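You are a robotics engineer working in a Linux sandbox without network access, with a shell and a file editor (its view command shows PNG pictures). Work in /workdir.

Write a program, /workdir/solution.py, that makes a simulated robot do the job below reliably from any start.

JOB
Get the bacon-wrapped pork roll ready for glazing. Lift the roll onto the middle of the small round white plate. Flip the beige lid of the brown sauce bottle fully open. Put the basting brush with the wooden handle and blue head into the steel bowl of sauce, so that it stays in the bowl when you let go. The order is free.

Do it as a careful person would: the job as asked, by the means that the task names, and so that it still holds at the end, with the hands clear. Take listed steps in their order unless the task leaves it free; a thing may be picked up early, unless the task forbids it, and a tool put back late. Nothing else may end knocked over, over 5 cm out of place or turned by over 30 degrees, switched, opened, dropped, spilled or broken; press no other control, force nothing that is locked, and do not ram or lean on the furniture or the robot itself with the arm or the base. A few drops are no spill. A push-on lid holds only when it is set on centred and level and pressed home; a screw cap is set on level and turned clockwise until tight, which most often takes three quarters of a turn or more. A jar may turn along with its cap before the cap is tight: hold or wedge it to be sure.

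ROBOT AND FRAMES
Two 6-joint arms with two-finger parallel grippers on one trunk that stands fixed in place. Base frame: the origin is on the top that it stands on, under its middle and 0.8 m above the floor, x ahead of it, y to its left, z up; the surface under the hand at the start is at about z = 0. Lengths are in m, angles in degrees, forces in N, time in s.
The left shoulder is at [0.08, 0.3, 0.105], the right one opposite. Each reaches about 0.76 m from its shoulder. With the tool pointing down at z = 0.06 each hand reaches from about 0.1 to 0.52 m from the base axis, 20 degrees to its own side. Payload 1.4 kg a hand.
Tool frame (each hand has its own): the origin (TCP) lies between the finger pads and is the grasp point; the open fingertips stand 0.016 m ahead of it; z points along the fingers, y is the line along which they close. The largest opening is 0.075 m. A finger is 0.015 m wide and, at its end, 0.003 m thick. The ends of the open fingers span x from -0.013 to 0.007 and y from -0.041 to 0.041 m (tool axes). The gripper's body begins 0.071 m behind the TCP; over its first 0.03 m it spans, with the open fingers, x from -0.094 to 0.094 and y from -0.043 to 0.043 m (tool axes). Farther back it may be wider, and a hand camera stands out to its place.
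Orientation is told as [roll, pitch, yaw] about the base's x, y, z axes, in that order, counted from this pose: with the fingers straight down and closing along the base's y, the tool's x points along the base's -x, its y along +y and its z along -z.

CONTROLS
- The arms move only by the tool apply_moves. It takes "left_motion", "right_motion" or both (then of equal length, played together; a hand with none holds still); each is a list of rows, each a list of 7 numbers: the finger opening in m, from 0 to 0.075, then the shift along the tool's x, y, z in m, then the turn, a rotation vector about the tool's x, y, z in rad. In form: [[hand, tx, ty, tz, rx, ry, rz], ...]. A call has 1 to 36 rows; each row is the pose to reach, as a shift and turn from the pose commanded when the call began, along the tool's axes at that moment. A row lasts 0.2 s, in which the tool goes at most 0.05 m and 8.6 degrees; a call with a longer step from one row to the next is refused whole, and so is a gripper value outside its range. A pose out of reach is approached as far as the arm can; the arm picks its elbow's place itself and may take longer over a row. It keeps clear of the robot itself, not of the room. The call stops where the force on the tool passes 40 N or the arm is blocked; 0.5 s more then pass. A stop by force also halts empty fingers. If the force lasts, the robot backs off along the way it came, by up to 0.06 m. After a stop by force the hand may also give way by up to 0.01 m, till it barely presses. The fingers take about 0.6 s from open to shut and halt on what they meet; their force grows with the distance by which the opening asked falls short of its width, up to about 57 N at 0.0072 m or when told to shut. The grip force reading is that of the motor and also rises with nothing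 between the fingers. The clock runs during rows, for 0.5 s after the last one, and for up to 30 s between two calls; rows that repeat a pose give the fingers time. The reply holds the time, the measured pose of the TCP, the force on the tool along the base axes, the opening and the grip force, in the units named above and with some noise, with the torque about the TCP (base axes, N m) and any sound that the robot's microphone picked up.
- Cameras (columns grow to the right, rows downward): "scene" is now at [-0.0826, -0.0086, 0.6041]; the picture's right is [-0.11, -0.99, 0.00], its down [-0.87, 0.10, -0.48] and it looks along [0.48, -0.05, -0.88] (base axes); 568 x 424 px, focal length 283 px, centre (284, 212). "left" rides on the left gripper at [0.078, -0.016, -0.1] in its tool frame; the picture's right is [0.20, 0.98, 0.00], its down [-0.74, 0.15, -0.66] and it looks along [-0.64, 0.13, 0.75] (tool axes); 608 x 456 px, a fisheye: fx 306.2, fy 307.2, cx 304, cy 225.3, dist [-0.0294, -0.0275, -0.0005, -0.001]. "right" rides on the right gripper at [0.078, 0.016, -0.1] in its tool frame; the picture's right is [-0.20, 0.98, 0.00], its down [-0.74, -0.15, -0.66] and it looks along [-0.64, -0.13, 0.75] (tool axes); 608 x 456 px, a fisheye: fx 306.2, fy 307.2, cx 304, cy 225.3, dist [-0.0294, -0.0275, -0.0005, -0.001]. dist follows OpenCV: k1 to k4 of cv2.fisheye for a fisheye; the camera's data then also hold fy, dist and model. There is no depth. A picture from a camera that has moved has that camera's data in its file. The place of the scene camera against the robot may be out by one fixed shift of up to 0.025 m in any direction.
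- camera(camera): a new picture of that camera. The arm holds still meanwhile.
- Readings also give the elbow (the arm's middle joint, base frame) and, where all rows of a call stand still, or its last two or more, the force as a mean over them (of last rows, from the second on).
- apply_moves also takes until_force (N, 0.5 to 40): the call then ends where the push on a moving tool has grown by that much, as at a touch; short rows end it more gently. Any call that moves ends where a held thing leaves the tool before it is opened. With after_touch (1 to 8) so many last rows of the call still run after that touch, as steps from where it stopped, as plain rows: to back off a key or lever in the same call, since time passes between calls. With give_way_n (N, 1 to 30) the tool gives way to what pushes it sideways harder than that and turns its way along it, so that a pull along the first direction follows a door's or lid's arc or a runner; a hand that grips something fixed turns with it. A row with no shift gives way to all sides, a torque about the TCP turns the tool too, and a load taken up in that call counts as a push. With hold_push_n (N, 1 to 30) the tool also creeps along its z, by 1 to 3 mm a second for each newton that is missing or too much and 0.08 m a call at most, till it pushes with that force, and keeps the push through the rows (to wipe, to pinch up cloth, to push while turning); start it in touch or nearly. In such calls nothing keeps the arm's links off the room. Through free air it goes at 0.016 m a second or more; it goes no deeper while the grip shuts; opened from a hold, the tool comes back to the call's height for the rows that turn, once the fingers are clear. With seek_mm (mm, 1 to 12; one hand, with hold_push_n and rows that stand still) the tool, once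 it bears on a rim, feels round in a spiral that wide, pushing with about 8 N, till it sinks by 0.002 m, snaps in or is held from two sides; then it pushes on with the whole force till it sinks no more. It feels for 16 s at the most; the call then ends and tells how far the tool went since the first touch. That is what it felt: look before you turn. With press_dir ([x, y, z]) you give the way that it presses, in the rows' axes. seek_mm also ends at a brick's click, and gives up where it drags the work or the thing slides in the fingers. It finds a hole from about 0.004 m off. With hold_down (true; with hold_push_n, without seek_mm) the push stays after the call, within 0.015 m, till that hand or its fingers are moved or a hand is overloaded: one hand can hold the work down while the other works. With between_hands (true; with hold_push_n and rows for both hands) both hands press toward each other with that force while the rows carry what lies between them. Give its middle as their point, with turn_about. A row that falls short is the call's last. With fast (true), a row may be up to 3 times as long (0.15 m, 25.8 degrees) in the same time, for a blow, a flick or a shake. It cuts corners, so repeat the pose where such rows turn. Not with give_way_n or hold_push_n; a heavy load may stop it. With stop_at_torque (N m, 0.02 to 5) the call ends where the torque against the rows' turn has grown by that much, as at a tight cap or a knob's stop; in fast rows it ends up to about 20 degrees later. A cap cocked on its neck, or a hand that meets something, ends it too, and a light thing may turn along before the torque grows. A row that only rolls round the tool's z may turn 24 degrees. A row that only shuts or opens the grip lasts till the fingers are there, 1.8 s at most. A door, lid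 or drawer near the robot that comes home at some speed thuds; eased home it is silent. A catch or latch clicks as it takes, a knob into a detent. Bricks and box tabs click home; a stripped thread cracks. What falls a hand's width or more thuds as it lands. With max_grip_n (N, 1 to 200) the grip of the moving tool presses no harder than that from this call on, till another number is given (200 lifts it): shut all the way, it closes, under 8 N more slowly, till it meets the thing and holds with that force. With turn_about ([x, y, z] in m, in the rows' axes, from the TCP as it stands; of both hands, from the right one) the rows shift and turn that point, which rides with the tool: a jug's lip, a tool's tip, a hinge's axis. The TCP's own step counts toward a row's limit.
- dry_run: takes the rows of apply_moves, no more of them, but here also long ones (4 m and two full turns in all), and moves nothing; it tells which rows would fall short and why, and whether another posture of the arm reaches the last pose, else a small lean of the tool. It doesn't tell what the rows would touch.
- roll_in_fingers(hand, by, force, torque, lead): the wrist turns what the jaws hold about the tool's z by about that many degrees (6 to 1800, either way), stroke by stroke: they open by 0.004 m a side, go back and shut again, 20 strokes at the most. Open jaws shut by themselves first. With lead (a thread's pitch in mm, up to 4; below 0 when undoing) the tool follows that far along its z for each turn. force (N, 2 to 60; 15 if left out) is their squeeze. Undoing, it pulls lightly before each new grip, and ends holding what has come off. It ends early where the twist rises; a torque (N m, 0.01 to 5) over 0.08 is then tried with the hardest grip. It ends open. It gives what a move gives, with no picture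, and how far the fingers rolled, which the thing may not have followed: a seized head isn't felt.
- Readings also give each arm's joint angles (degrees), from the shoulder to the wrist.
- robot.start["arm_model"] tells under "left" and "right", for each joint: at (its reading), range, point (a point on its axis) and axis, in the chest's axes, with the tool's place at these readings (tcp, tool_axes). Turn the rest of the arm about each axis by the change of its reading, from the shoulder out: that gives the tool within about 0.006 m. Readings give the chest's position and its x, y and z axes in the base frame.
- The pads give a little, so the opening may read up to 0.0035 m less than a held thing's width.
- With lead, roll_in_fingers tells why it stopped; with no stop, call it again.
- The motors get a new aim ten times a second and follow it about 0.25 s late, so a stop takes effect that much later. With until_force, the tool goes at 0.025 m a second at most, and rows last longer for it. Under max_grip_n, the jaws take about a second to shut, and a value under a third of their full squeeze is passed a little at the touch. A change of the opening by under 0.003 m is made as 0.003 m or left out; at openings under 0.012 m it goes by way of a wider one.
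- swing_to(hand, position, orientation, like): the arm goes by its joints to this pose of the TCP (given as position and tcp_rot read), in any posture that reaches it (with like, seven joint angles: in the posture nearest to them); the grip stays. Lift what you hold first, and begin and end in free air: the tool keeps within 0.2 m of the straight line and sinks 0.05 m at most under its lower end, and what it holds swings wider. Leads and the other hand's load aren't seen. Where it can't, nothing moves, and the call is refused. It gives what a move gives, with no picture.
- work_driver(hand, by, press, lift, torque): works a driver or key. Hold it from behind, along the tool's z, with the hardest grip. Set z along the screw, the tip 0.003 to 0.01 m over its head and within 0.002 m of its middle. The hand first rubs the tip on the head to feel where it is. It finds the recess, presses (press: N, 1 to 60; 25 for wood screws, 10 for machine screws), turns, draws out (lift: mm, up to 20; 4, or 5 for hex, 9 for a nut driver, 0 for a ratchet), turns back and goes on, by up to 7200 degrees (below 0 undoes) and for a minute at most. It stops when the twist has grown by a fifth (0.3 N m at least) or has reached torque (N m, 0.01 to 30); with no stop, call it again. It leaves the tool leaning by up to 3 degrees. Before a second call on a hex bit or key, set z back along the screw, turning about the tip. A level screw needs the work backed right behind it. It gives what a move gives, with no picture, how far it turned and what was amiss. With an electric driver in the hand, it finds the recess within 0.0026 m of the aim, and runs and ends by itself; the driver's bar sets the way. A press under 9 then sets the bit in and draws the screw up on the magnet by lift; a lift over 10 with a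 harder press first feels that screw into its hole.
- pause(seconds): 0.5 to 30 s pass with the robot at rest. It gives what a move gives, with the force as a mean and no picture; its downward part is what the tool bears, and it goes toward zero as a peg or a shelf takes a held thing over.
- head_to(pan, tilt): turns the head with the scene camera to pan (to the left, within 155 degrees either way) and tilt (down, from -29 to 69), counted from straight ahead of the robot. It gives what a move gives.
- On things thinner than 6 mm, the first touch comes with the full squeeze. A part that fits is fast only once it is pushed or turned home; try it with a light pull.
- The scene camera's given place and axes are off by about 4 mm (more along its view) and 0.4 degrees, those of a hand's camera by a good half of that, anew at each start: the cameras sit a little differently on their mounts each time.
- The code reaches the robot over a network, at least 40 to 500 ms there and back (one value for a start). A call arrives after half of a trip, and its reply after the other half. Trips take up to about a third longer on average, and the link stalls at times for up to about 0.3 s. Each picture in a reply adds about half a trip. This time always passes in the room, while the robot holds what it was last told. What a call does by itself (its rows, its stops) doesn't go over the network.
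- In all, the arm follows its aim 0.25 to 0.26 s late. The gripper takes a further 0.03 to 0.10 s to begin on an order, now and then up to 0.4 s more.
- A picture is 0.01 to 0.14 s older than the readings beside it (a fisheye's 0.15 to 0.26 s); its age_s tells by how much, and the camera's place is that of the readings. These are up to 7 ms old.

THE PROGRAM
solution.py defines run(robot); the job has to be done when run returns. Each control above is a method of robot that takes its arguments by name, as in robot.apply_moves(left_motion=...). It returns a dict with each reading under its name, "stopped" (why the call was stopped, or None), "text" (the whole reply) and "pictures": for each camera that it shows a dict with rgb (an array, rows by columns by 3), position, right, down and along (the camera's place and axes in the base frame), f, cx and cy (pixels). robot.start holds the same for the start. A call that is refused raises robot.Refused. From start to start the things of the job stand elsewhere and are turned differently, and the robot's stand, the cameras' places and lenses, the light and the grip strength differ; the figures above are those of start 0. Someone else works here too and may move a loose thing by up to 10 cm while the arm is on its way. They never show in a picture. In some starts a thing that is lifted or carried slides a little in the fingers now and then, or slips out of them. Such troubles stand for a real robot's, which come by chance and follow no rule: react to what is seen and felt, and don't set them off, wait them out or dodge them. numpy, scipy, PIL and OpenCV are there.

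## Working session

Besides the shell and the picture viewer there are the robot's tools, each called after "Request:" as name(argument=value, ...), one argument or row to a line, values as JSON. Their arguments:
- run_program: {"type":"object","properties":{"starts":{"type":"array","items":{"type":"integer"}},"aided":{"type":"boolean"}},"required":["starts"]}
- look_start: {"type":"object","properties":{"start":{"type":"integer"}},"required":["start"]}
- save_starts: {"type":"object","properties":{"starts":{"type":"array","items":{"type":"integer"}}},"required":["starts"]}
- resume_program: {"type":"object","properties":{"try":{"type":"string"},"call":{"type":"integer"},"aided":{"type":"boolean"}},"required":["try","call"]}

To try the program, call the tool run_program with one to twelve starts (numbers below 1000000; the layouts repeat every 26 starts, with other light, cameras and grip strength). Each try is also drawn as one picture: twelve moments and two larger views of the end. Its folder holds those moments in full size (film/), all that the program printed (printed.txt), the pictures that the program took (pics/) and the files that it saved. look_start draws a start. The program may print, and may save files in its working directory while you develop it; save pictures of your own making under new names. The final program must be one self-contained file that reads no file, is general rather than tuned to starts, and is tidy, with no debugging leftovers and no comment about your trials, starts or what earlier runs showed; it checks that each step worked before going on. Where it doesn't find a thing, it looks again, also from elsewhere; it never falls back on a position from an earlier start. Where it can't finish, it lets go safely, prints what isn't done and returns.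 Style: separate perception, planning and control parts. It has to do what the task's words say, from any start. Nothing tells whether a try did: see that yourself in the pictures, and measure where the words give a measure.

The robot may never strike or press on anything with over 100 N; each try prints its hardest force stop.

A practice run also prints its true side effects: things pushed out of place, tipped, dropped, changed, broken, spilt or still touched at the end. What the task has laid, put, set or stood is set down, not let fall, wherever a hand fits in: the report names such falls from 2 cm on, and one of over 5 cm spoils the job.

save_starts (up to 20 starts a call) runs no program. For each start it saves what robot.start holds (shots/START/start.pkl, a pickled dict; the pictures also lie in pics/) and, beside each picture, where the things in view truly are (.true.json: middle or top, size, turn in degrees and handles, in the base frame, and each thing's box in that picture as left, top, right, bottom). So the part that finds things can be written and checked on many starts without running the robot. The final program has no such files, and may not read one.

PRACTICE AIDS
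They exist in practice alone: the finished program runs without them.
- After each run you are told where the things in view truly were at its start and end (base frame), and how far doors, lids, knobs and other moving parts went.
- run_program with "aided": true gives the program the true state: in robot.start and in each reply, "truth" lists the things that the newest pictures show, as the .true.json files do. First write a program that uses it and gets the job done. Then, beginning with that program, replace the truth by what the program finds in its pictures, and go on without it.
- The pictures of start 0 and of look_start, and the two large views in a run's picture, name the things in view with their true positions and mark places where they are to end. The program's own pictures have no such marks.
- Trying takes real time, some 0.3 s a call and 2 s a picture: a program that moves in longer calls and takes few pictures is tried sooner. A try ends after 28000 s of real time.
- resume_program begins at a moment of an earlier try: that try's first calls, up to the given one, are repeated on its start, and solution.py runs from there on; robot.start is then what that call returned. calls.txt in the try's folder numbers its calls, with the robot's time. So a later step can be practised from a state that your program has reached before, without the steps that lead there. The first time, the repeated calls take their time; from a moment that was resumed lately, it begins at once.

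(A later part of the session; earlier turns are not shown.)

```bash
cd /workdir && ls && ls src dev runs && wc -l src/* dev/* && cat mk.sh && cat src/1_geometry.py
```

```text
__pycache__
cal
dev
mk.sh
pics
runs
shots
solution.py
src
start0
view
dev:
all.py
ba.py
ba2.py
ba3.py
base.py
cam.py
ctl.py
e1.py
e2.py
e3.py
e4.py
e5.py
e6.py
lib.py
mont.py
rec.py
t_cal.py

runs:
003_start0
004_start0
004_start1
004_start2
005_start0
006_start0
007_start0
008_start0

src:
1_geometry.py
2_calibration.py
3_perception.py
4_control.py
5_planning.py
  187 src/1_geometry.py
  165 src/2_calibration.py
  117 src/3_perception.py
  142 src/4_control.py
   54 src/5_planning.py
    2 dev/all.py
   54 dev/ba.py
   66 dev/ba2.py
    1 dev/ba3.py
   20 dev/base.py
   24 dev/cam.py
   50 dev/ctl.py
   19 dev/e1.py
   25 dev/e2.py
    8 dev/e3.py
   10 dev/e4.py
   20 dev/e5.py
    8 dev/e6.py
   37 dev/lib.py
   10 dev/mont.py
   44 dev/rec.py
   15 dev/t_cal.py
 1078 total
#!/bin/sh
cd /workdir; cat "$@" > solution.py; python3 -m py_compile solution.py && echo built
"""Roll onto the plate, brush into the sauce bowl, sauce lid flipped open.

Parts: geometry, calibration, perception, control, planning, the three jobs.
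Poses are (position, rotation matrix) in the base frame; m, N and degrees.
"""
import cv2
import numpy as np
from scipy import ndimage
from scipy.optimize import least_squares
from scipy.spatial.distance import cdist
from scipy.spatial.transform import Rotation

HANDS = ("left", "right")
UP = np.array([0.0, 0.0, 1.0])
TOOL_DOWN = np.diag([-1.0, 1.0, -1.0])
FULL_OPENING = 0.075
TIP_AHEAD = 0.016
# Sections through a finger in the tool frame: z, least x, greatest x, thickness.
FINGER_SECTIONS = [(0.0165, -0.003, 0.006, 0.0025), (0.0, -0.013, 0.0075, 0.006),
                   (-0.02, -0.026, 0.0075, 0.016), (-0.035, -0.04, 0.0075, 0.024),
                   (-0.045, -0.06, 0.0075, 0.028), (-0.052, -0.096, 0.0075, 0.028),
                   (-0.066, -0.096, 0.0075, 0.028)]


class Trouble(Exception):
    """A step cannot be carried on as planned."""


# ---------------------------------------------------------------------------
# Geometry
# ---------------------------------------------------------------------------

def unit(v):
    v = np.asarray(v, float)
    return v / np.maximum(np.linalg.norm(v, axis=-1, keepdims=True), 1e-12)


def turn(axis, degrees):
    return cv2.Rodrigues(unit(axis) * np.radians(degrees))[0]


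def angle_between(rot_a, rot_b):
    return np.degrees(np.arccos(np.clip((np.trace(rot_a.T @ rot_b) - 1) / 2, -1, 1)))


def wrap(degrees, period=360.0):
    return (degrees + period / 2) % period - period / 2


def heading(v):
    return np.degrees(np.arctan2(v[1], v[0]))


def level(degrees):
    """The horizontal unit vector with that heading."""
    return np.array([np.cos(np.radians(degrees)), np.sin(np.radians(degrees)), 0.0])


def at_height(p, z):
    return np.array([p[0], p[1], z], float)


def flat_distance(a, b):
    return float(np.hypot(a[0] - b[0], a[1] - b[1]))


def pointing(azimuth, dip, spin=0.0):
    """Tool rotation with the fingers toward `azimuth` and `dip` below the horizontal."""
    return turn(UP, azimuth) @ turn([0, 1, 0], dip - 90) @ TOOL_DOWN @ turn(UP, spin)


def circle(centre, radius, count):
    a = np.linspace(0, 2 * np.pi, count, endpoint=False)
    return np.asarray(centre) + radius * np.c_[np.cos(a), np.sin(a), np.zeros(count)]


def straight(start, end, step, degrees):
    """Evenly spaced poses after `start` up to `end`."""
    spin = Rotation.from_matrix(start[1].T @ end[1]).as_rotvec()
    count = max(np.linalg.norm(end[0] - start[0]) / step,
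                np.degrees(np.linalg.norm(spin)) / degrees)
    count = max(1, int(np.ceil(count)))
    return [(start[0] + (end[0] - start[0]) * k / count,
             start[1] @ cv2.Rodrigues(spin * k / count)[0]) for k in range(1, count + 1)]


class Chain:
    """Kinematics of one arm."""

    JOINTS = [0, 1, 3, 4, 5, 6]

    def __init__(self, start, hand):
        model = start["arm_model"][hand]
        chest = np.array(start["chest position"])
        axes = np.array(start["chest axes"]).T
        self.reference = np.array(model["at"])[self.JOINTS]
        self.low, self.high = np.array(model["range"])[self.JOINTS].T
        self.points = np.array(model["point"])[self.JOINTS] @ axes.T + chest
        self.axes = unit(np.array(model["axis"])[self.JOINTS] @ axes.T)
        self.tcp = axes @ model["tcp"] + chest
        self.tool = Rotation.from_matrix(axes @ np.array(model["tool_axes"]).T).as_matrix()

    def links(self, q):
        """The tool's pose, and a point on each joint's axis with that axis."""
        rot, shift = np.eye(3), np.zeros(3)
        points, axes = [], []
        for point, axis, angle in zip(self.points, self.axes, np.radians(q - self.reference)):
            points.append(rot @ point + shift)
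            axes.append(rot @ axis)
            step = cv2.Rodrigues(axis * angle)[0]
            shift = shift + rot @ (point - step @ point)
            rot = rot @ step
        return rot @ self.tcp + shift, rot @ self.tool, np.array(points), np.array(axes)

    def forward(self, q):
        return self.links(q)[:2]

    def inverse(self, pose, q):
        """The joint angles nearest to `q` that give `pose`, limits aside; None if out of reach."""
        for _ in range(40):
            p, rot, points, axes = self.links(q)
            error = np.r_[pose[0] - p, 0.2 * cv2.Rodrigues(pose[1] @ rot.T)[0].ravel()]
            if np.linalg.norm(error) < 5e-5:
                return q
            jac = np.vstack([np.cross(axes, p - points).T, 0.2 * axes.T])
            step = np.degrees(np.linalg.solve(jac.T @ jac + 2e-5 * np.eye(6), jac.T @ error))
            q = q + step * min(1.0, 20 / np.abs(step).max())
        return None

    def slack(self, q):
        """Degrees to the nearest joint limit."""
        return float(np.min(np.minimum(q - self.low, self.high - q)))


class View:
    """A picture with its camera's model and pose."""

    def __init__(self, picture, pose=None):
        self.rgb = np.asarray(picture["rgb"])
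        self.focal = np.array([picture["f"], picture.get("fy", picture["f"])], float)
        self.centre = np.array([picture["cx"], picture["cy"]]) - 0.5
        self.dist = picture["dist"] if picture.get("model") == "fisheye" else None
        axes = np.column_stack([picture["right"], picture["down"], picture["along"]])
        told = np.array(picture["position"], float), Rotation.from_matrix(axes).as_matrix()
        self.position, self.rot = told if pose is None else pose
        self.usable = np.ones(self.rgb.shape[:2], bool)
        if self.dist is not None:
            rows, cols = np.indices(self.usable.shape)
            self.usable = np.hypot(cols - self.centre[0], rows - self.centre[1]) < 0.96 * self.focal[0]

    def _bend(self, theta):
        k, t = self.dist, theta * theta
        return theta * (1 + t * (k[0] + t * (k[1] + t * (k[2] + t * k[3]))))

    def pixels_of_local(self, p):
        if self.dist is None:
            return p[..., :2] / np.maximum(p[..., 2:], 1e-4) * self.focal + self.centre
        r = np.maximum(np.hypot(p[..., 0], p[..., 1]), 1e-9)
        theta = np.arctan2(r, p[..., 2])
        bent = np.where(theta < 1.4, self._bend(theta), 4.0)
        return p[..., :2] * (bent / r)[..., None] * self.focal + self.centre

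    def local_rays(self, pixels):
        m = (np.asarray(pixels, float) - self.centre) / self.focal
        if self.dist is None:
            return unit(np.concatenate([m, np.ones_like(m[..., :1])], -1))
        r = np.maximum(np.linalg.norm(m, axis=-1, keepdims=True), 1e-9)
        table = np.linspace(0, 1.4, 700)
        theta = np.interp(r, self._bend(table), table)
        return np.concatenate([m * np.sin(theta) / r, np.cos(theta)], -1)

    def pixels(self, points):
        return self.pixels_of_local((np.asarray(points, float) - self.position) @ self.rot)

    def rays(self, pixels):
        return self.local_rays(pixels) @ self.rot.T

    def on_height(self, pixels, z):
        rays = self.rays(pixels)
        return self.position + rays * (z - self.position[2]) / rays[..., 2:]

    def sees(self, pixels):
        col, row = np.moveaxis(np.round(np.clip(pixels, -9, 9999)).astype(int), -1, 0)
        height, width = self.usable.shape
        inside = (col >= 1) & (col < width - 1) & (row >= 1) & (row < height - 1)
        return inside & self.usable[np.clip(row, 0, height - 1), np.clip(col, 0, width - 1)]
```

```bash
cd /workdir && cat src/2_calibration.py src/3_perception.py
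```

```text
# ---------------------------------------------------------------------------
# Calibration: joint offsets and camera mounts, from the hands' own pictures
# ---------------------------------------------------------------------------

VISIBLE_TIP = np.array([0.0046, 0.0391, 0.016])
MATCHES_PER_PAIR = 40


def read_pose(reply, hand):
    rot = Rotation.from_euler("xyz", reply[hand + "_tcp_rot"], degrees=True).as_matrix()
    return np.array(reply[hand + "_position"], float), rot @ TOOL_DOWN


class HandModel:
    """Where a hand and its camera truly are, given the motor readings."""

    SPREAD = np.array([1.2, 1.2, 1.2, 3, 2, 4, 0.004, 0.004, 0.004, 0.3, 0.3, 0.3])

    def __init__(self, start, hand):
        self.hand = hand
        self.chain = Chain(start, hand)
        self.lens = View(start["pictures"][hand])
        p, rot = read_pose(start, hand)
        self.told_mount = rot.T @ (self.lens.position - p), rot.T @ self.lens.rot
        self.errors = np.zeros(12)

    @property
    def offsets(self):
        return self.errors[:6]

    def motor_angles(self, reply):
        q = np.array(reply[self.hand + "_joint angles"])[Chain.JOINTS]
        finer = self.chain.inverse(read_pose(reply, self.hand), q)
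        return q if finer is None or np.abs(finer - q).max() > 1 else finer

    def tool_pose(self, q):
        return self.chain.forward(q + self.offsets)

    def mount(self):
        return (self.told_mount[0] + self.errors[6:9],
                self.told_mount[1] @ cv2.Rodrigues(np.radians(self.errors[9:]))[0])

    def camera_pose(self, q):
        (p, rot), (place, axes) = self.tool_pose(q), self.mount()
        return p + rot @ place, rot @ axes

    def pixels_of_tool(self, points):
        place, axes = self.mount()
        return self.lens.pixels_of_local((np.asarray(points) - place) @ axes)

    def tip_pixels(self):
        return self.pixels_of_tool([VISIBLE_TIP * [1, -1, 1], VISIBLE_TIP])

    def gripper_mask(self, opening):
        """Pixels that the hand's own fingers and body cover."""
        mask = np.zeros(self.lens.usable.shape, np.uint8)
        for side in (-1, 1):
            rings = [np.array([[x, side * (y + opening / 2), z] for x in (back, front)
                               for y in (-0.0008, thick + 0.0008)])
                     for z, back, front, thick in FINGER_SECTIONS[:-1]]
            for pair in zip(rings, rings[1:]):
                corners = np.round(self.pixels_of_tool(np.vstack(pair))).astype(np.int32)
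                cv2.fillConvexPoly(mask, cv2.convexHull(corners), 1)
        mask[int(self.pixels_of_tool([-0.09, 0, -0.05])[1]):] = 1
        return mask.astype(bool)


def find_fingertips(greys, expected):
    """Pixels of the two open fingertips: what stays dark in all of a hand's pictures."""
    stack = np.percentile(greys, 80, axis=0).astype(np.float32)
    tips = []
    for (col, row), lean in zip(np.round(expected).astype(int), (0.25, -0.25)):
        corner = np.array([col - 30, row - 25])
        patch = stack[corner[1]:corner[1] + 65, corner[0]:corner[0] + 60]
        patch = cv2.resize(patch, None, fx=4, fy=4, interpolation=cv2.INTER_CUBIC)
        dark = np.percentile(patch[-100:], 6)
        bright = np.percentile(patch[:60], 25)
        labels, count = ndimage.label(patch < (dark + bright) / 2)
        if count == 0 or bright < 1.3 * dark:
            return None
        rows, cols = np.nonzero(labels == np.argmax(np.bincount(labels.ravel())[1:]) + 1)
        reach = lean * cols - rows
        end = reach > reach.max() - 6
        tips.append(corner + (np.array([cols[end].mean(), rows[end].mean()]) + 0.5) / 4 - 0.5)
    tips = np.array(tips)
    return tips if np.abs(tips - expected).max() < 20 else None


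class Calibration:
    """Fits both hand models to features seen from several postures."""

    def __init__(self, models):
        self.models = models
        self.sift = cv2.SIFT_create(1200, contrastThreshold=0.015)
        self.shots = []
        self.pairs = []

    def add(self, hand, q, view):
        grey = cv2.cvtColor(view.rgb, cv2.COLOR_RGB2GRAY)
        keys, codes = self.sift.detectAndCompute(grey, view.usable.astype(np.uint8))
        if len(keys) < 30:
            return
        rays = view.local_rays(np.array([key.pt for key in keys]) - 0.25)
        for index, other in enumerate(self.shots):
            ours, theirs = self._match(rays, codes, other["rays"], other["codes"])
            if len(ours):
                self.pairs.append((len(self.shots), index, ours, theirs))
        self.shots.append({"hand": hand, "q": q, "grey": grey, "rays": rays, "codes": codes})

    @staticmethod
    def _match(rays_a, codes_a, rays_b, codes_b):
        found = np.array([(best.queryIdx, best.trainIdx) for best, second
                          in cv2.BFMatcher().knnMatch(codes_a, codes_b, 2)
                          if best.distance < 0.72 * second.distance])
        if len(found) < 20:
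            return [], []
        a, b = rays_a[found[:, 0]], rays_b[found[:, 1]]
        _, inliers = cv2.findEssentialMat(a[:, :2] / a[:, 2:], b[:, :2] / b[:, 2:], np.eye(3),
                                          cv2.RANSAC, 0.999, 0.004)
        if inliers is None or inliers.sum() < 16:
            return [], []
        keep = np.flatnonzero(inliers)
        keep = keep[np.unique(np.linspace(0, len(keep) - 1, MATCHES_PER_PAIR).astype(int))]
        return a[keep], b[keep]

    def solve(self):
        """Updates the models; returns the median misfit in pixels."""
        if len(self.pairs) < 8:
            return np.inf
        first = np.concatenate([[pair[0]] * len(pair[2]) for pair in self.pairs])
        second = np.concatenate([[pair[1]] * len(pair[2]) for pair in self.pairs])
        rays_a = np.vstack([pair[2] for pair in self.pairs])
        rays_b = np.vstack([pair[3] for pair in self.pairs])
        tips = {}
        for hand, model in self.models.items():
            greys = [shot["grey"] for shot in self.shots if shot["hand"] == hand]
            found = find_fingertips(greys, model.tip_pixels()) if len(greys) > 3 else None
            if found is not None:
                tips[hand] = found

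        def misfit(x):
            for model, errors in zip(self.models.values(), x.reshape(-1, 12)):
                model.errors = errors * model.SPREAD
            poses = [self.models[shot["hand"]].camera_pose(shot["q"]) for shot in self.shots]
            places, rots = (np.array(part) for part in zip(*poses))
            a = np.einsum("nij,nj->ni", rots[first], rays_a)
            b = np.einsum("nij,nj->ni", rots[second], rays_b)
            base = places[second] - places[first]
            normal_a, normal_b = np.cross(base, a), np.cross(base, b)
            scale = np.sqrt((normal_a ** 2 + normal_b ** 2).sum(1) + 1e-12)
            return self.models["left"].lens.focal[0] * (normal_a * b).sum(1) / scale

        def residuals(x, softness):
            off = misfit(x)
            robust = np.sign(off) * softness * np.sqrt(np.log1p((off / softness) ** 2))
            anchors = [8 * (self.models[hand].tip_pixels() - seen).ravel()
                       for hand, seen in tips.items()]
            return np.concatenate([robust, 3 * x, *anchors])

        x = np.concatenate([model.errors / model.SPREAD for model in self.models.values()])
        for softness in (6.0, 1.0):
            x = least_squares(residuals, x, args=(softness,), max_nfev=15, ftol=1e-4).x
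        return float(np.median(np.abs(misfit(x))))


# ---------------------------------------------------------------------------
# Perception
# ---------------------------------------------------------------------------

CAP_RADIUS, CAP_HEIGHT, LID_TOP = 0.021, 0.025, 0.194


def tones(view):
    """Per pixel: log brightness against the table, log red/green and log green/blue."""
    if not hasattr(view, "tones"):
        smooth = cv2.GaussianBlur(view.rgb.astype(np.float32), (0, 0), 0.8)
        r, g, b = np.moveaxis(np.log((smooth + 3) / getattr(view, "grey", np.array([80.,80,76]))), -1, 0)
        view.tones = np.dstack([(r + g + b) / 3, r - g, g - b]).astype(np.float32)
    return view.tones


def likeness(view, colour):
    """0 to 1 per pixel: how well it fits a colour given as (low, high) for each tone."""
    low, high = np.array(colour, np.float32).T
    outside = np.maximum(np.maximum(low - tones(view), tones(view) - high), 0)
    return np.exp(-0.5 * ((outside / np.float32([0.15, 0.035, 0.04])) ** 2).sum(-1))


BEIGE = [(-0.1, 1.3), (0.04, 0.15), (0.14, 0.32)]


def sample(image, pixels):
    flat = np.asarray(pixels, np.float32).reshape(-1, pixels.shape[-2], 2)
    values = cv2.remap(image, flat[..., 0], flat[..., 1], cv2.INTER_LINEAR, borderMode=cv2.BORDER_REPLICATE)
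    return values.reshape(pixels.shape[:-1] + image.shape[2:])


def edge_offsets(view, inside, pixels, normals, reach):
    """Along each outward normal: where the colour changes as `inside` ends, and whether it does."""
    steps = np.arange(-reach - 2.5, reach + 2.6, 0.5)
    where = pixels[:, None] + normals[:, None] * steps[:, None]
    colours = sample(view.rgb.astype(np.float32), where)
    like = sample(inside, where)
    change = np.linalg.norm(colours[:, 6:-4] - colours[:, 4:-6], axis=-1)
    score = np.sqrt(change) * like[:, :-10] * (1 - 0.8 * like[:, 10:])
    score[:, 1:-1] *= (change[:, 1:-1] >= change[:, :-2]) & (change[:, 1:-1] >= change[:, 2:])
    best = score[:, 1:-1].argmax(1) + 1
    index = np.arange(len(best))
    before, peak, after = (change[index, best + k] for k in (-1, 0, 1))
    fine = 0.5 * (before - after) / np.minimum(before - 2 * peak + after, -1e-6)
    offsets = steps[best + 5] + 0.5 * np.clip(fine, -1, 1)
    return offsets, (score[index, best] > 0.9) & view.sees(where).all(1)


def fit_outline(view, inside, outline, guess, spread, reaches=(7, 4, 2.5, 2.5)):
    """Adjusts a body till its outline lies on the picture's edges.

    `outline(x)` gives closed loops of points for the body's parameters `x`. Returns `x`, the
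    share of the visible outline that found an edge there, and the share that is visible.
    """
    guess = np.asarray(guess, float)
    shift, support, visible = np.zeros(len(guess)), 0.0, 0.0
    for reach in reaches:
        loops = [view.pixels(loop) for loop in outline(guess + shift * spread)]
        pixels, normals = np.vstack(loops), np.vstack([outward(loop) for loop in loops])
        offsets, good = edge_offsets(view, inside, pixels, normals, reach)
        visible = view.sees(pixels).mean()
        if good.sum() < 10:
            return guess, 0.0, visible
        hits = pixels + normals * offsets[:, None]

        def misses(trial):
            points = np.vstack(outline(guess + trial * spread))
            return ((view.pixels(points) - hits) * normals).sum(1)[good]

        def residuals(trial):
            return np.r_[damped(misses(trial), 0.25 * reach), trial]

        shift = least_squares(residuals, shift, max_nfev=15).x
        support = (np.abs(misses(shift)) < 1.2).mean() * good.mean() / visible
    return guess + shift * spread, support, visible


def outward(loop):
    along = unit(np.roll(loop, -1, 0) - np.roll(loop, 1, 0))
    normals = np.c_[along[:, 1], -along[:, 0]]
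    return normals * np.sign(((loop - loop.mean(0)) * normals).sum())


def damped(misses, softness):
    """Residuals whose squares grow only slowly beyond `softness`, so that outliers weigh little."""
    return np.sign(misses) * np.sqrt(np.log1p((misses / softness) ** 2))


def wall_outline(view, top, radius, height):
    """The border of the visible wall of an upright cylinder, given the middle of its top."""
    toward = view.position - top
    half = np.arccos(min(1.0, radius / max(np.hypot(*toward[:2]), 1e-6)))
    a = np.arctan2(toward[1], toward[0]) + np.arcsin(np.linspace(-1, 1, 22)[1:-1]) * half / (np.pi / 2)
    ends = np.arctan2(toward[1], toward[0]) + np.array([-half, half])
    drops = np.linspace(0, height, 18)[1:-1]
    a = np.r_[a, np.full(16, ends[1]), a[::-1], np.full(16, ends[0])]
    z = np.r_[np.zeros(20), drops, np.full(20, height), drops[::-1]]
    return top + np.c_[radius * np.cos(a), radius * np.sin(a), -z]


def cap_outline(view, top, radius=CAP_RADIUS, height=CAP_HEIGHT):
    loops = [wall_outline(view, top, radius, height)]
    return loops


def fit_cap(view, guess, span=0.02):
    inside = likeness(view, BEIGE)
    loop = wall_outline(view, guess, CAP_RADIUS, CAP_HEIGHT)[::2] - guess
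    middle = loop.mean(0)
    steps = np.arange(-span, span + 1e-6, 0.002)
    places = guess + np.stack(np.meshgrid(steps, steps, steps[::2]), -1).reshape(-1, 1, 3)
    ring = lambda k: sample(inside, view.pixels(places + middle + (loop - middle) * k)).mean(1)
    best = places[np.argmax(ring(0.85) + 0.5 * ring(0.4) - ring(1.18)), 0]
    return fit_outline(view, inside, lambda p: cap_outline(view, p), best, np.full(3, 0.01))
```

```bash
cd /workdir && cat src/4_control.py src/5_planning.py dev/rec.py dev/base.py dev/e5.py
```

```text
# ---------------------------------------------------------------------------
# Control: moves in true poses, gripping, pictures
# ---------------------------------------------------------------------------

MAX_ROWS = 36
BRISK = (0.036, 7.5)
GENTLE = (0.015, 4.0)
SLOW = (0.005, 2.0)


class Rig:
    """The robot with its newest readings."""

    def __init__(self, robot):
        self.robot = robot
        self.reply = robot.start
        self.models = {hand: HandModel(robot.start, hand) for hand in HANDS}
        self.arms = {hand: Arm(self, hand) for hand in HANDS}

    def call(self, control, **arguments):
        try:
            reply = getattr(self.robot, control)(**arguments)
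        except self.robot.Refused as refusal:
            raise Trouble(f"{control} was refused: {refusal}") from refusal
        self.reply = {**self.reply, **reply}
        return reply

    def picture(self, camera):
        return self.call("camera", camera=camera)["pictures"][camera]


class Arm:
    """One arm. Its poses are true ones: the calibrated offsets are taken out here."""

    def __init__(self, rig, hand):
        self.rig = rig
        self.hand = hand
        self.model = rig.models[hand]
        self.chain = self.model.chain
        self.base = self.chain.points[0]
        self.aim = self.model.motor_angles(rig.reply)
        self.grip = min(FULL_OPENING, self.opening)
        self.grip_limit = 200

    @property
    def angles(self):
        return self.model.motor_angles(self.rig.reply)

    @property
    def pose(self):
        return self.model.tool_pose(self.angles)

    @property
    def target(self):
        """The pose last commanded."""
        return self.model.tool_pose(self.aim)

    @property
    def opening(self):
        return self.rig.reply[self.hand + "_gripper_width"]

    @property
    def force(self):
        return np.array(self.rig.reply[self.hand + "_contact_force"])

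    def azimuth(self, point):
        return heading(np.asarray(point) - self.base)

    def solve(self, pose, near=None, slack=1.5):
        """Motor angles for a true pose; None where the joints do not allow it."""
        q = self.chain.inverse(pose, (self.aim if near is None else near) + self.model.offsets)
        if q is None or self.chain.slack(q - self.model.offsets) < slack:
            return None
        return q - self.model.offsets

    def solve_all(self, poses, near=None, slack=1.5):
        path = []
        for pose in poses:
            near = self.solve(pose, near, slack)
            if near is None:
                return None
            path.append(near)
        return path

    def joint_path(self, start, end, pace=BRISK):
        """Motor angles from `start` to `end`, so close together that `pace` is kept."""
        for count in range(1, 200):
            path = [start + (end - start) * k / count for k in range(count + 1)]
            poses = [self.chain.forward(q) for q in path]
            if all(np.linalg.norm(a[0] - b[0]) < pace[0] and angle_between(a[1], b[1]) < pace[1]
                   for a, b in zip(poses, poses[1:])):
                break
        return path[1:]

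    def play(self, path, grip=None, rest=0, **options):
        """Runs motor angles as rows. Returns why the robot stopped early, or None."""
        if grip is not None:
            self.grip = float(np.clip(grip, 0, FULL_OPENING))
        path = list(path) + [path[-1]] * rest
        for begin in range(0, len(path), MAX_ROWS):
            part = path[begin:begin + MAX_ROWS]
            origin, axes = self.chain.forward(self.aim)
            rows = [[self.grip, *(axes.T @ (p - origin)).tolist(),
                     *cv2.Rodrigues(axes.T @ rot)[0].ravel().tolist()]
                    for p, rot in map(self.chain.forward, part)]
            reply = self.rig.call("apply_moves", **{self.hand + "_motion": rows}, **options)
            self.aim = part[-1]
            if reply["stopped"]:
                self.aim = self.angles
                return reply["stopped"]
        return None

    def follow(self, poses, **options):
        path = self.solve_all(poses, slack=0.0)
        if path is None:
            raise Trouble(f"the {self.hand} arm cannot reach along its path")
        return self.play(path, **options)

    def line(self, position, rot=None, pace=GENTLE, **options):
        start = self.target
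        end = np.asarray(position, float), start[1] if rot is None else rot
        return self.follow(straight(start, end, *pace), **options)

    def shift(self, by, **options):
        return self.line(self.target[0] + by, **options)

    def resync(self):
        """In free air the arm rests at its aim; a wide gap means the aim was lost track of."""
        (p, rot), (q, other) = self.pose, self.target
        if np.linalg.norm(p - q) > 0.006 or angle_between(rot, other) > 2:
            self.aim = self.angles

    def set_grip(self, opening, force=200, rest=1):
        return self.play([self.aim], grip=opening, rest=rest, max_grip_n=force)

    def look(self):
        picture = self.rig.picture(self.hand)
        view = View(picture, self.model.camera_pose(self.angles))
        view.usable &= ~self.model.gripper_mask(self.opening)
        return view


# ---------------------------------------------------------------------------
# Planning: the arms as spheres, the things as upright cylinders
# ---------------------------------------------------------------------------

def finger_points(opening):
    points = [[x, side * (opening / 2 + y), z] for z, back, front, thick in FINGER_SECTIONS
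              for x in np.linspace(back, front, 2 + int((front - back) / 0.018))
              for y in (0, thick) for side in (-1, 1)]
    return np.array(points)


def beads(start, end, radius, count):
    return np.c_[np.linspace(start, end, count), np.full(count, radius)]


def hand_spheres(camera):
    """Palm, motor and camera in the tool frame, as rows of x, y, z, radius."""
    palm = [[x, y, -0.074, 0.012] for x in np.linspace(-0.085, -0.003, 6)
            for y in np.linspace(-0.036, 0.036, 5)]
    behind = np.asarray(camera) + [0.008, 0, -0.01]
    return np.vstack([palm, beads([-0.042, 0, -0.1], [-0.042, 0, -0.2], 0.031, 5),
                      beads([0, behind[1], -0.122], behind, 0.007, 5), [[*behind, 0.019]]])


class Body:
    """One arm's shape in one posture."""

    def __init__(self, arm, q, opening):
        p, rot, points, axes = arm.chain.links(q + arm.model.offsets)
        rigid = hand_spheres(arm.model.told_mount[0])
        fingers = finger_points(opening)
        self.fingers = np.c_[p + fingers @ rot.T, np.zeros(len(fingers))]
        self.hand = np.c_[p + rigid[:, :3] @ rot.T, rigid[:, 3]]
        outward = unit(points[4] - points[5] - axes[5] * (axes[5] @ (points[4] - points[5])))
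        self.upper = np.vstack([beads(at_height(points[0], 0.03), points[1], 0.05, 3),
                                beads(points[1], points[2], 0.042, 7)])
        self.fore = np.vstack([beads(points[2], points[3], 0.045, 7),
                               beads(points[4], points[4] + 0.03 * outward, 0.042, 2)])

    def spheres(self):
        return np.vstack([self.fingers, self.hand, self.fore, self.upper])


def gap(a, b):
    return float((cdist(a[:, :3], b[:, :3]) - a[:, 3:] - b[:, 3]).min())


def cylinder_gap(spheres, centre, radius, top):
    out = np.hypot(spheres[:, 0] - centre[0], spheres[:, 1] - centre[1]) - radius
    above = spheres[:, 2] - top
    distance = np.hypot(np.maximum(out, 0), np.maximum(above, 0)) + np.minimum(np.maximum(out, above), 0)
    return float((distance - spheres[:, 3]).min())


# ---- dev only
import pickle, os, json
np.set_printoptions(precision=4,suppress=True,linewidth=170)
_play=Arm.play
def _p(self,path,grip=None,rest=0,**o):
    why=_play(self,path,grip,rest,**o); r=self.rig.reply
    if VERB[0]: print(f"{self.hand[0]} t{r['clock']} aim",self.target[0].round(4),'err',((self.pose[0]-self.target[0])*1000).round(1),'F',self.force,'w',self.opening,r[self.hand+'_finger_force'],why or '',*[l for l in r['text'].split('\n') if 'sound' in l or 'hear' in l])
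    return why
Arm.play=_p; VERB=[True]
_look=Arm.look; _n=[0]
def _l(self):
    v=_look(self); _n[0]+=1
    pickle.dump(dict(rgb=v.rgb,usable=v.usable,pic={k:x for k,x in self.rig.reply['pictures'][self.hand].items() if k!='rgb'},pose=(v.position,v.rot),tool=self.pose,hand=self.hand,q=self.angles,truth=self.rig.reply.get('truth'),t=self.rig.reply['clock']),open(f'v{_n[0]:03d}.pkl','wb'))
    return v
Arm.look=_l
def truth(rig,name,key=None):
    for t in rig.reply.get('truth') or []:
        if t['name']==name and (key is None or key in t): return t
def swing(arm,p,R,**o):
    q=arm.solve((np.array(p,float),R))
    if q is None: print('UNREACH',arm.hand,p); return
    return arm.play(arm.joint_path(arm.aim,q),**o)
SURVEY=[((.36,.30,.25),0,66,0),((.40,.25,.22),-25,70,35),((.30,.22,.30),-15,55,-35),((.27,.16,.31),-45,50,10),((.36,.12,.30),-45,58,-25),((.25,.27,.26),-10,58,40),((.25,.33,.22),-20,72,-10)]
def calibrate(rig):
    C=Calibration(rig.models); VERB[0]=False
    for h,s in (('left',1),('right',-1)):
        a=rig.arms[h]
        for p,az,dip,sp in SURVEY:
            swing(a,np.array(p)*[1,s,1],pointing(az*s,dip,sp*s),rest=1); v=a.look(); C.add(h,a.angles,v)
    print('cal',C.solve(),len(C.pairs),*[np.r_[m.errors[:6],m.errors[6:9]*1000].round(1) for m in rig.models.values()]); VERB[0]=True
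    pickle.dump({h:m.errors for h,m in rig.models.items()},open('cal.pk','wb'))
def quick_cal(rig):
    fn='/workdir/cal/%s_%s.pk'%tuple(rig.robot.start['head pan, tilt'])
    if os.path.exists(fn):
        for h,e in pickle.load(open(fn,'rb')).items(): rig.models[h].errors=e
    else:
        calibrate(rig)
        try: pickle.dump({h:m.errors for h,m in rig.models.items()},open(fn,'wb'))
        except Exception as e: print(e)
    for h,s in (('left',1),('right',-1)): swing(rig.arms[h],[.33,.3*s,.24],pointing(0,55))
def lid(rig):
    t=truth(rig,'sauce flip lid'); b=truth(rig,'barbecue sauce bottle')
    print('   lid',t and (t['now'],t['pivot'],t['axis']),b and (b['centre'],b['tilt']))
import pickle,glob,sys,os,time,json
for f in sorted(glob.glob('/workdir/src/[123]_*.py')): exec(open(f).read())
np.set_printoptions(precision=4,suppress=True,linewidth=170)
load=lambda s:pickle.load(open(f'/workdir/shots/{s}/start.pkl','rb'))
def lv(run,n):
    d=pickle.load(open(f'/workdir/runs/{run}/v{n:03d}.pkl','rb')); v=View({**d['pic'],'rgb':d['rgb']},d['pose']); v.usable=d['usable']; v.d=d; return v
def grid(ims,n,out='/workdir/view/a.png'):
    H=max(i.shape[0] for i in ims);W=max(i.shape[1] for i in ims)
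    ims=[cv2.copyMakeBorder(np.ascontiguousarray(i if i.ndim==3 else np.dstack([i]*3)),0,H-i.shape[0],0,W-i.shape[1],0) for i in ims]
    while len(ims)%n: ims.append(ims[0]*0)
    cv2.imwrite(out,np.vstack([np.hstack(ims[i:i+n]) for i in range(0,len(ims),n)])[:,:,::-1])
def crop(v,P,half=60,k=3,pts=(),gain=1.0,flip=False):
    u=np.round(v.pixels(P)).astype(int); im=cv2.copyMakeBorder(v.rgb,400,400,400,400,0)[u[1]+400-half:u[1]+400+half,u[0]+400-half:u[0]+400+half]
    im=np.clip(cv2.resize(im,None,fx=k,fy=k,interpolation=cv2.INTER_CUBIC)*float(gain),0,255).astype(np.uint8)
    if len(pts):
        for x in v.pixels(np.array(pts)): cv2.circle(im,tuple(np.round((x-u+half+.5)*k-.5).astype(int).tolist()),1,(0,255,0),-1)
    return np.ascontiguousarray(im[::-1,::-1]) if flip else im
for f in sorted(glob.glob('/workdir/src/[45]_*.py')): exec(open(f).read())
class Fake:
    def __init__(s,n): s.start=load(n)
def capfit(arm,g,span=.02):
    p,s,vis=fit_cap(arm.look(),g,span); print('   cap',p,round(s,2),round(vis,2)); return p
def run(robot):
    B=np.array(truth(type('x',(),{'reply':robot.start}),'sauce flip lid')['centre'])*[1,1,0]+[.001,0,LID_TOP]
    rig=Rig(robot); quick_cal(rig); L,R=rig.arms['left'],rig.arms['right']
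    rot=pointing(-60,28)
    swing(L,B+[0,0,.02]+level(-60)*-.07,pointing(-55,40),rest=1); c=capfit(L,B)
    G=lambda c:c-[0,0,.075]+rot[:,2]*.003
    L.line(G(c)-rot[:,2]*.055,rot,rest=1); c=capfit(L,c,.006)
    L.line(G(c),rest=1); L.look(); lid(rig)
    L.set_grip(0,30,3); L.look(); lid(rig)
    L.shift([0,0,-.015],rest=2); L.look(); lid(rig)
    rot=max((pointing(70,12,sp) for sp in (90,-90)),key=lambda r:r[0,0])
    P=lambda c:c+[-.0265,.004,-.014]-rot@[.001,0,.016]
    swing(R,P(B)-rot[:,2]*.06+[0,0,.04],rot,grip=0.0,rest=1,max_grip_n=15); c=capfit(R,B)
    R.line(P(c)-rot[:,2]*.035,rest=1); c=capfit(R,c,.006)
    R.line(P(c),rest=1); capfit(R,c,.004); lid(rig)
    for k in range(14):
        R.shift([0,0,.005],rest=2); R.look(); lid(rig); print('     L',((L.pose[0]-L.target[0])*1000).round(1),L.force)
        if truth(rig,'sauce flip lid')['now']>10: break
```

View /workdir/start0/pics/000_scene.png

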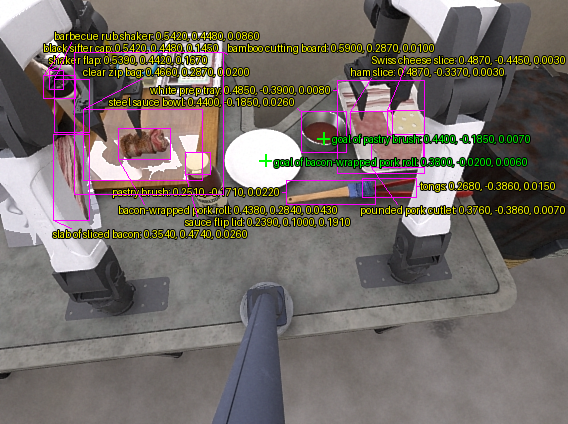

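```bash
cd /workdir && cat shots/0/pics/*scene*.true.json 2>/dev/null | head -c 5000; ls shots/0 shots/0/pics; cat runs/007_start0/printed.txt | tail -40; ls runs/007_start0 runs/007_start0/film
```

```text
{"time_s": 0.0, "things": [{"name": "bacon-wrapped pork roll", "centre": [0.438, 0.284, 0.043], "corners": [[0.469, 0.234, 0.046], [0.456, 0.331, 0.045], [0.404, 0.325, 0.044], [0.425, 0.235, 0.037]], "top_z": 0.069, "box": [118, 128, 170, 159]}, {"name": "side plate", "top": [0.38, -0.02, 0.006], "size": [0.117, 0.117], "yaw": -90.0}, {"name": "sauce flip lid", "centre": [0.239, 0.1, 0.191], "handles": [[0.215, 0.1, 0.191]], "moves": "turns", "axis": [0.0, 1.0, 0.0], "pivot": [0.261, 0.1, 0.187], "now": -0.0, "shut_open": [0.0, 150.0], "box": [185, 152, 210, 174]}, {"name": "pastry brush", "centre": [0.251, -0.171, 0.022], "size": [0.206, 0.036, 0.011], "yaw": -92.0, "tilt": 11, "foot_top_z": [-0.002, 0.045], "handles": [[0.253, -0.133, 0.015]], "box": [286, 180, 375, 204]}, {"name": "steel sauce bowl", "centre": [0.44, -0.185, 0.026], "size": [0.12, 0.117, 0.053], "yaw": -90.0, "tilt": 0, "foot_top_z": [0.0, 0.053], "box": [301, 111, 346, 152]}, {"name": "clear zip bag", "centre": [0.466, 0.287, 0.02], "corners": [[0.604, 0.411, 0.02], [0.355, 0.435, 0.02], [0.329, 0.163, 0.02], [0.578, 0.139, 0.02]], "top_z": 0.021, "own_corners": [[0.355, 0.435, 0.02], [0.329, 0.163, 0.02], [0.578, 0.139, 0.02], [0.604, 0.411, 0.02]], "lies_open": 1.0, "box": [83, 109, 202, 180]}, {"name": "pounded pork cutlet", "centre": [0.376, -0.386, 0.007], "corners": [[0.403, -0.463, 0.007], [0.413, -0.328, 0.006], [0.331, -0.334, 0.007], [0.342, -0.447, 0.007]], "top_z": 0.012, "box": [371, 137, 423, 167]}, {"name": "ham slice", "centre": [0.487, -0.337, 0.003], "corners": [[0.537, -0.387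, 0.003], [0.537, -0.287, 0.003], [0.437, -0.287, 0.003], [0.437, -0.387, 0.003]], "top_z": 0.003, "own_corners": [[0.437, -0.287, 0.003], [0.437, -0.387, 0.003], [0.537, -0.387, 0.003], [0.537, -0.287, 0.003]], "lies_open": 1.0, "box": [350, 111, 392, 138]}, {"name": "white prep tray", "centre": [0.485, -0.39, 0.008], "size": [0.243, 0.353, 0.016], "yaw": -90.0, "tilt": 0, "foot_top_z": [0.0, 0.016], "box": [337, 80, 424, 173]}, {"name": "tongs", "centre": [0.268, -0.386, 0.015], "size": [0.269, 0.045, 0.03], "yaw": -90.0, "tilt": 0, "foot_top_z": [0.0, 0.03], "handles": [[0.253, -0.354, 0.015]], "box": [362, 178, 416, 197]}, {"name": "slab of sliced bacon", "centre": [0.354, 0.474, 0.026], "corners": [[0.492, 0.482, 0.027], [0.467, 0.538, 0.028], [0.228, 0.484, 0.003], [0.246, 0.409, 0.015]], "top_z": 0.045, "box": [53, 134, 89, 220]}, {"name": "shaker flap", "centre": [0.539, 0.442, 0.167], "handles": [[0.537, 0.436, 0.182]], "moves": "turns", "axis": [-0.95, 0.31, 0.0], "pivot": [0.542, 0.448, 0.157], "now": 62.0, "shut_open": [0.0, 130.0], "box": [49, 70, 63, 89]}, {"name": "black sifter cap", "centre": [0.542, 0.448, 0.145], "size": [0.055, 0.055, 0.022], "yaw": -90.0, "tilt": 0, "foot_top_z": [0.134, 0.156], "box": [43, 75, 75, 98]}, {"name": "barbecue rub shaker", "centre": [0.542, 0.448, 0.086], "size": [0.054, 0.054, 0.131], "yaw": -90.0, "tilt": 0, "foot_top_z": [0.02, 0.151], "box": [54, 79, 89, 132]}, {"name": "Swiss cheese slice", "centre": [0.487, -0.445, 0.003], "corners": [[0.532, -0.49, 0.003], [0.532, -0.4, 0.003], [0.442, -0.4, 0.003], [0.442, -0.49, 0.003]], "top_z": 0.003, "own_corners": [[0.442, -0.4, 0.003], [0.442, -0.49, 0.003], [0.532, -0.49, 0.003], [0.532, -0.4, 0.003]], "lies_open": 1.0, "box": [387, 110, 424, 134]}, {"name": "bamboo cutting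 board", "centre": [0.59, 0.287, 0.01], "size": [0.386, 0.538, 0.02], "yaw": -92.0, "tilt": 0, "foot_top_z": [0.0, 0.02], "box": [74, 52, 223, 194]}]}shots/0:
pics
start.pkl

shots/0/pics:
000_left.json
000_left.png
000_left.true.json
000_right.json
000_right.png
000_right.true.json
000_scene.json
000_scene.png
000_scene.true.json
     L [23.4  8.7 14.8] [0.8 6.8 2.4]
r t25.1 aim [0.2196 0.0566 0.2118] err [-0.3  0.1 -8.6] F [-0.9 -4.8 -2.4] w 0.0 0.1 
   lid (-0.0, [0.284, 0.112, 0.187], [-0.14, 0.99, 0.0]) ([0.264, 0.11, 0.093], 0)
     L [23.4  8.7 14.8] [0.5 5.7 2.4]
r t26.3 aim [0.2196 0.0566 0.2168] err [ -1.4  -0.6 -12.7] F [-0.4 -1.9 -4.6] w 0.0 0.1 
   lid (-0.0, [0.283, 0.111, 0.187], [-0.14, 0.99, 0.0]) ([0.263, 0.109, 0.093], 0)
     L [22.3  7.9 14.6] [0.6 4.9 1.3]
r t27.6 aim [0.2196 0.0566 0.2218] err [ -1.1  -0.3 -17.2] F [-0.1 -3.4 -5. ] w 0.0 0.1 
   lid (-0.0, [0.283, 0.111, 0.187], [-0.13, 0.99, 0.0]) ([0.263, 0.109, 0.093], 0)
     L [22.2  7.8 14.6] [1. 5. 2.]
r t28.9 aim [0.2196 0.0566 0.2268] err [ -1.5  -0.8 -20.1] F [ 0.9 -2.8 -4.5] w 0.0 0.1 
   lid (-0.0, [0.283, 0.111, 0.187], [-0.13, 0.99, 0.0]) ([0.262, 0.108, 0.093], 0)
     L [21.8  7.1 14.6] [1.5 3.9 1. ]
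r t30.2 aim [0.2196 0.0566 0.2318] err [ -1.5  -1.3 -22.5] F [ 1.3 -3.4 -6.3] w 0.0 0.0 
   lid (-0.0, [0.282, 0.11, 0.187], [-0.12, 0.99, 0.0]) ([0.261, 0.107, 0.093], 0)
     L [20.9  6.7 14.7] [0.4 4.5 2. ]
r t31.5 aim [0.2196 0.0566 0.2368] err [ -1.7  -1.6 -23.7] F [ 1.  -2.4 -6.3] w 0.0 0.1 
   lid (-0.0, [0.282, 0.109, 0.187], [-0.12, 0.99, 0.0]) ([0.261, 0.107, 0.093], 0)
     L [20.4  6.2 14.7] [0.2 4.1 1.9]
r t32.8 aim [0.2196 0.0566 0.2418] err [ -1.7  -2.3 -25.9] F [ 0.5 -4.6 -6.5] w 0.0 0.1 
   lid (-0.0, [0.281, 0.109, 0.187], [-0.12, 0.99, 0.0]) ([0.26, 0.106, 0.093], 0)
     L [19.8  5.3 14.6] [0.8 2.8 1.1]
r t34.1 aim [0.2196 0.0566 0.2468] err [ -1.8  -2.2 -29.5] F [ 1.1 -2.1 -8.2] w 0.0 0.0 
   lid (-0.0, [0.281, 0.109, 0.187], [-0.12, 0.99, 0.0]) ([0.26, 0.106, 0.093], 0)
     L [19.6  5.1 14.6] [0.3 3.9 2.1]
r t35.4 aim [0.2196 0.0566 0.2518] err [ -2.   -2.8 -31.3] F [ 2.6 -3.9 -7.8] w 0.0 0.0 
   lid (-0.0, [0.281, 0.108, 0.187], [-0.11, 0.99, -0.01]) ([0.259, 0.105, 0.094], 1)
     L [18.9  4.5 15. ] [0.3 4.1 1.9]
r t36.7 aim [0.2196 0.0566 0.2568] err [ -1.5  -2.9 -34.6] F [ 0.9 -3.2 -9.1] w 0.0 0.1 
   lid (-0.0, [0.28, 0.108, 0.187], [-0.11, 0.99, -0.01]) ([0.258, 0.104, 0.094], 1)
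     L [18.5  4.1 15.1] [0.2 4.  2.7]
r t38.0 aim [0.2196 0.0566 0.2618] err [-3.4  3.5 -9.1] F [ 0.2 -0.7 -0.9] w 0.0 0.0 
   lid (-0.0, [0.279, 0.107, 0.187], [-0.1, 0.99, -0.01]) ([0.258, 0.104, 0.094], 1)
     L [17.9  3.9 14.9] [-1.5  0.9  2. ]
r t39.3 aim [0.2196 0.0566 0.2668] err [-3.   4.3 -5.3] F [ 0.9  0.6 -0.9] w 0.0 0.1 
   lid (-0.0, [0.279, 0.107, 0.187], [-0.1, 1.0, -0.01]) ([0.257, 0.104, 0.094], 1)
     L [17.8  3.8 14.9] [-0.6  1.6  0.7]
r t40.7 aim [0.2196 0.0566 0.2718] err [-3.7  4.7 -3.8] F [0.4 1.5 0.7] w 0.0 0.0 
   lid (-0.0, [0.279, 0.107, 0.187], [-0.1, 1.0, -0.01]) ([0.257, 0.104, 0.094], 1)
     L [17.8  3.8 15. ] [-0.4  0.9  2.1]
runs/007_start0:
calls.txt
film
film.png
pics
printed.txt
solution.py
v001.pkl
v002.pkl
v003.pkl
v004.pkl
v005.pkl
v006.pkl
v007.pkl
v008.pkl
v009.pkl
v010.pkl
v011.pkl
v012.pkl
v013.pkl
v014.pkl
v015.pkl
v016.pkl
v017.pkl
v018.pkl
v019.pkl
v020.pkl
v021.pkl
v022.pkl

runs/007_start0/film:
00_0s.png
01_6s.png
02_6s.png
03_12s.png
04_19s.png
05_25s.png
06_25s.png
07_30s.png
08_35s.png
09_41s.png
10_41s.png
11_41s.png
```

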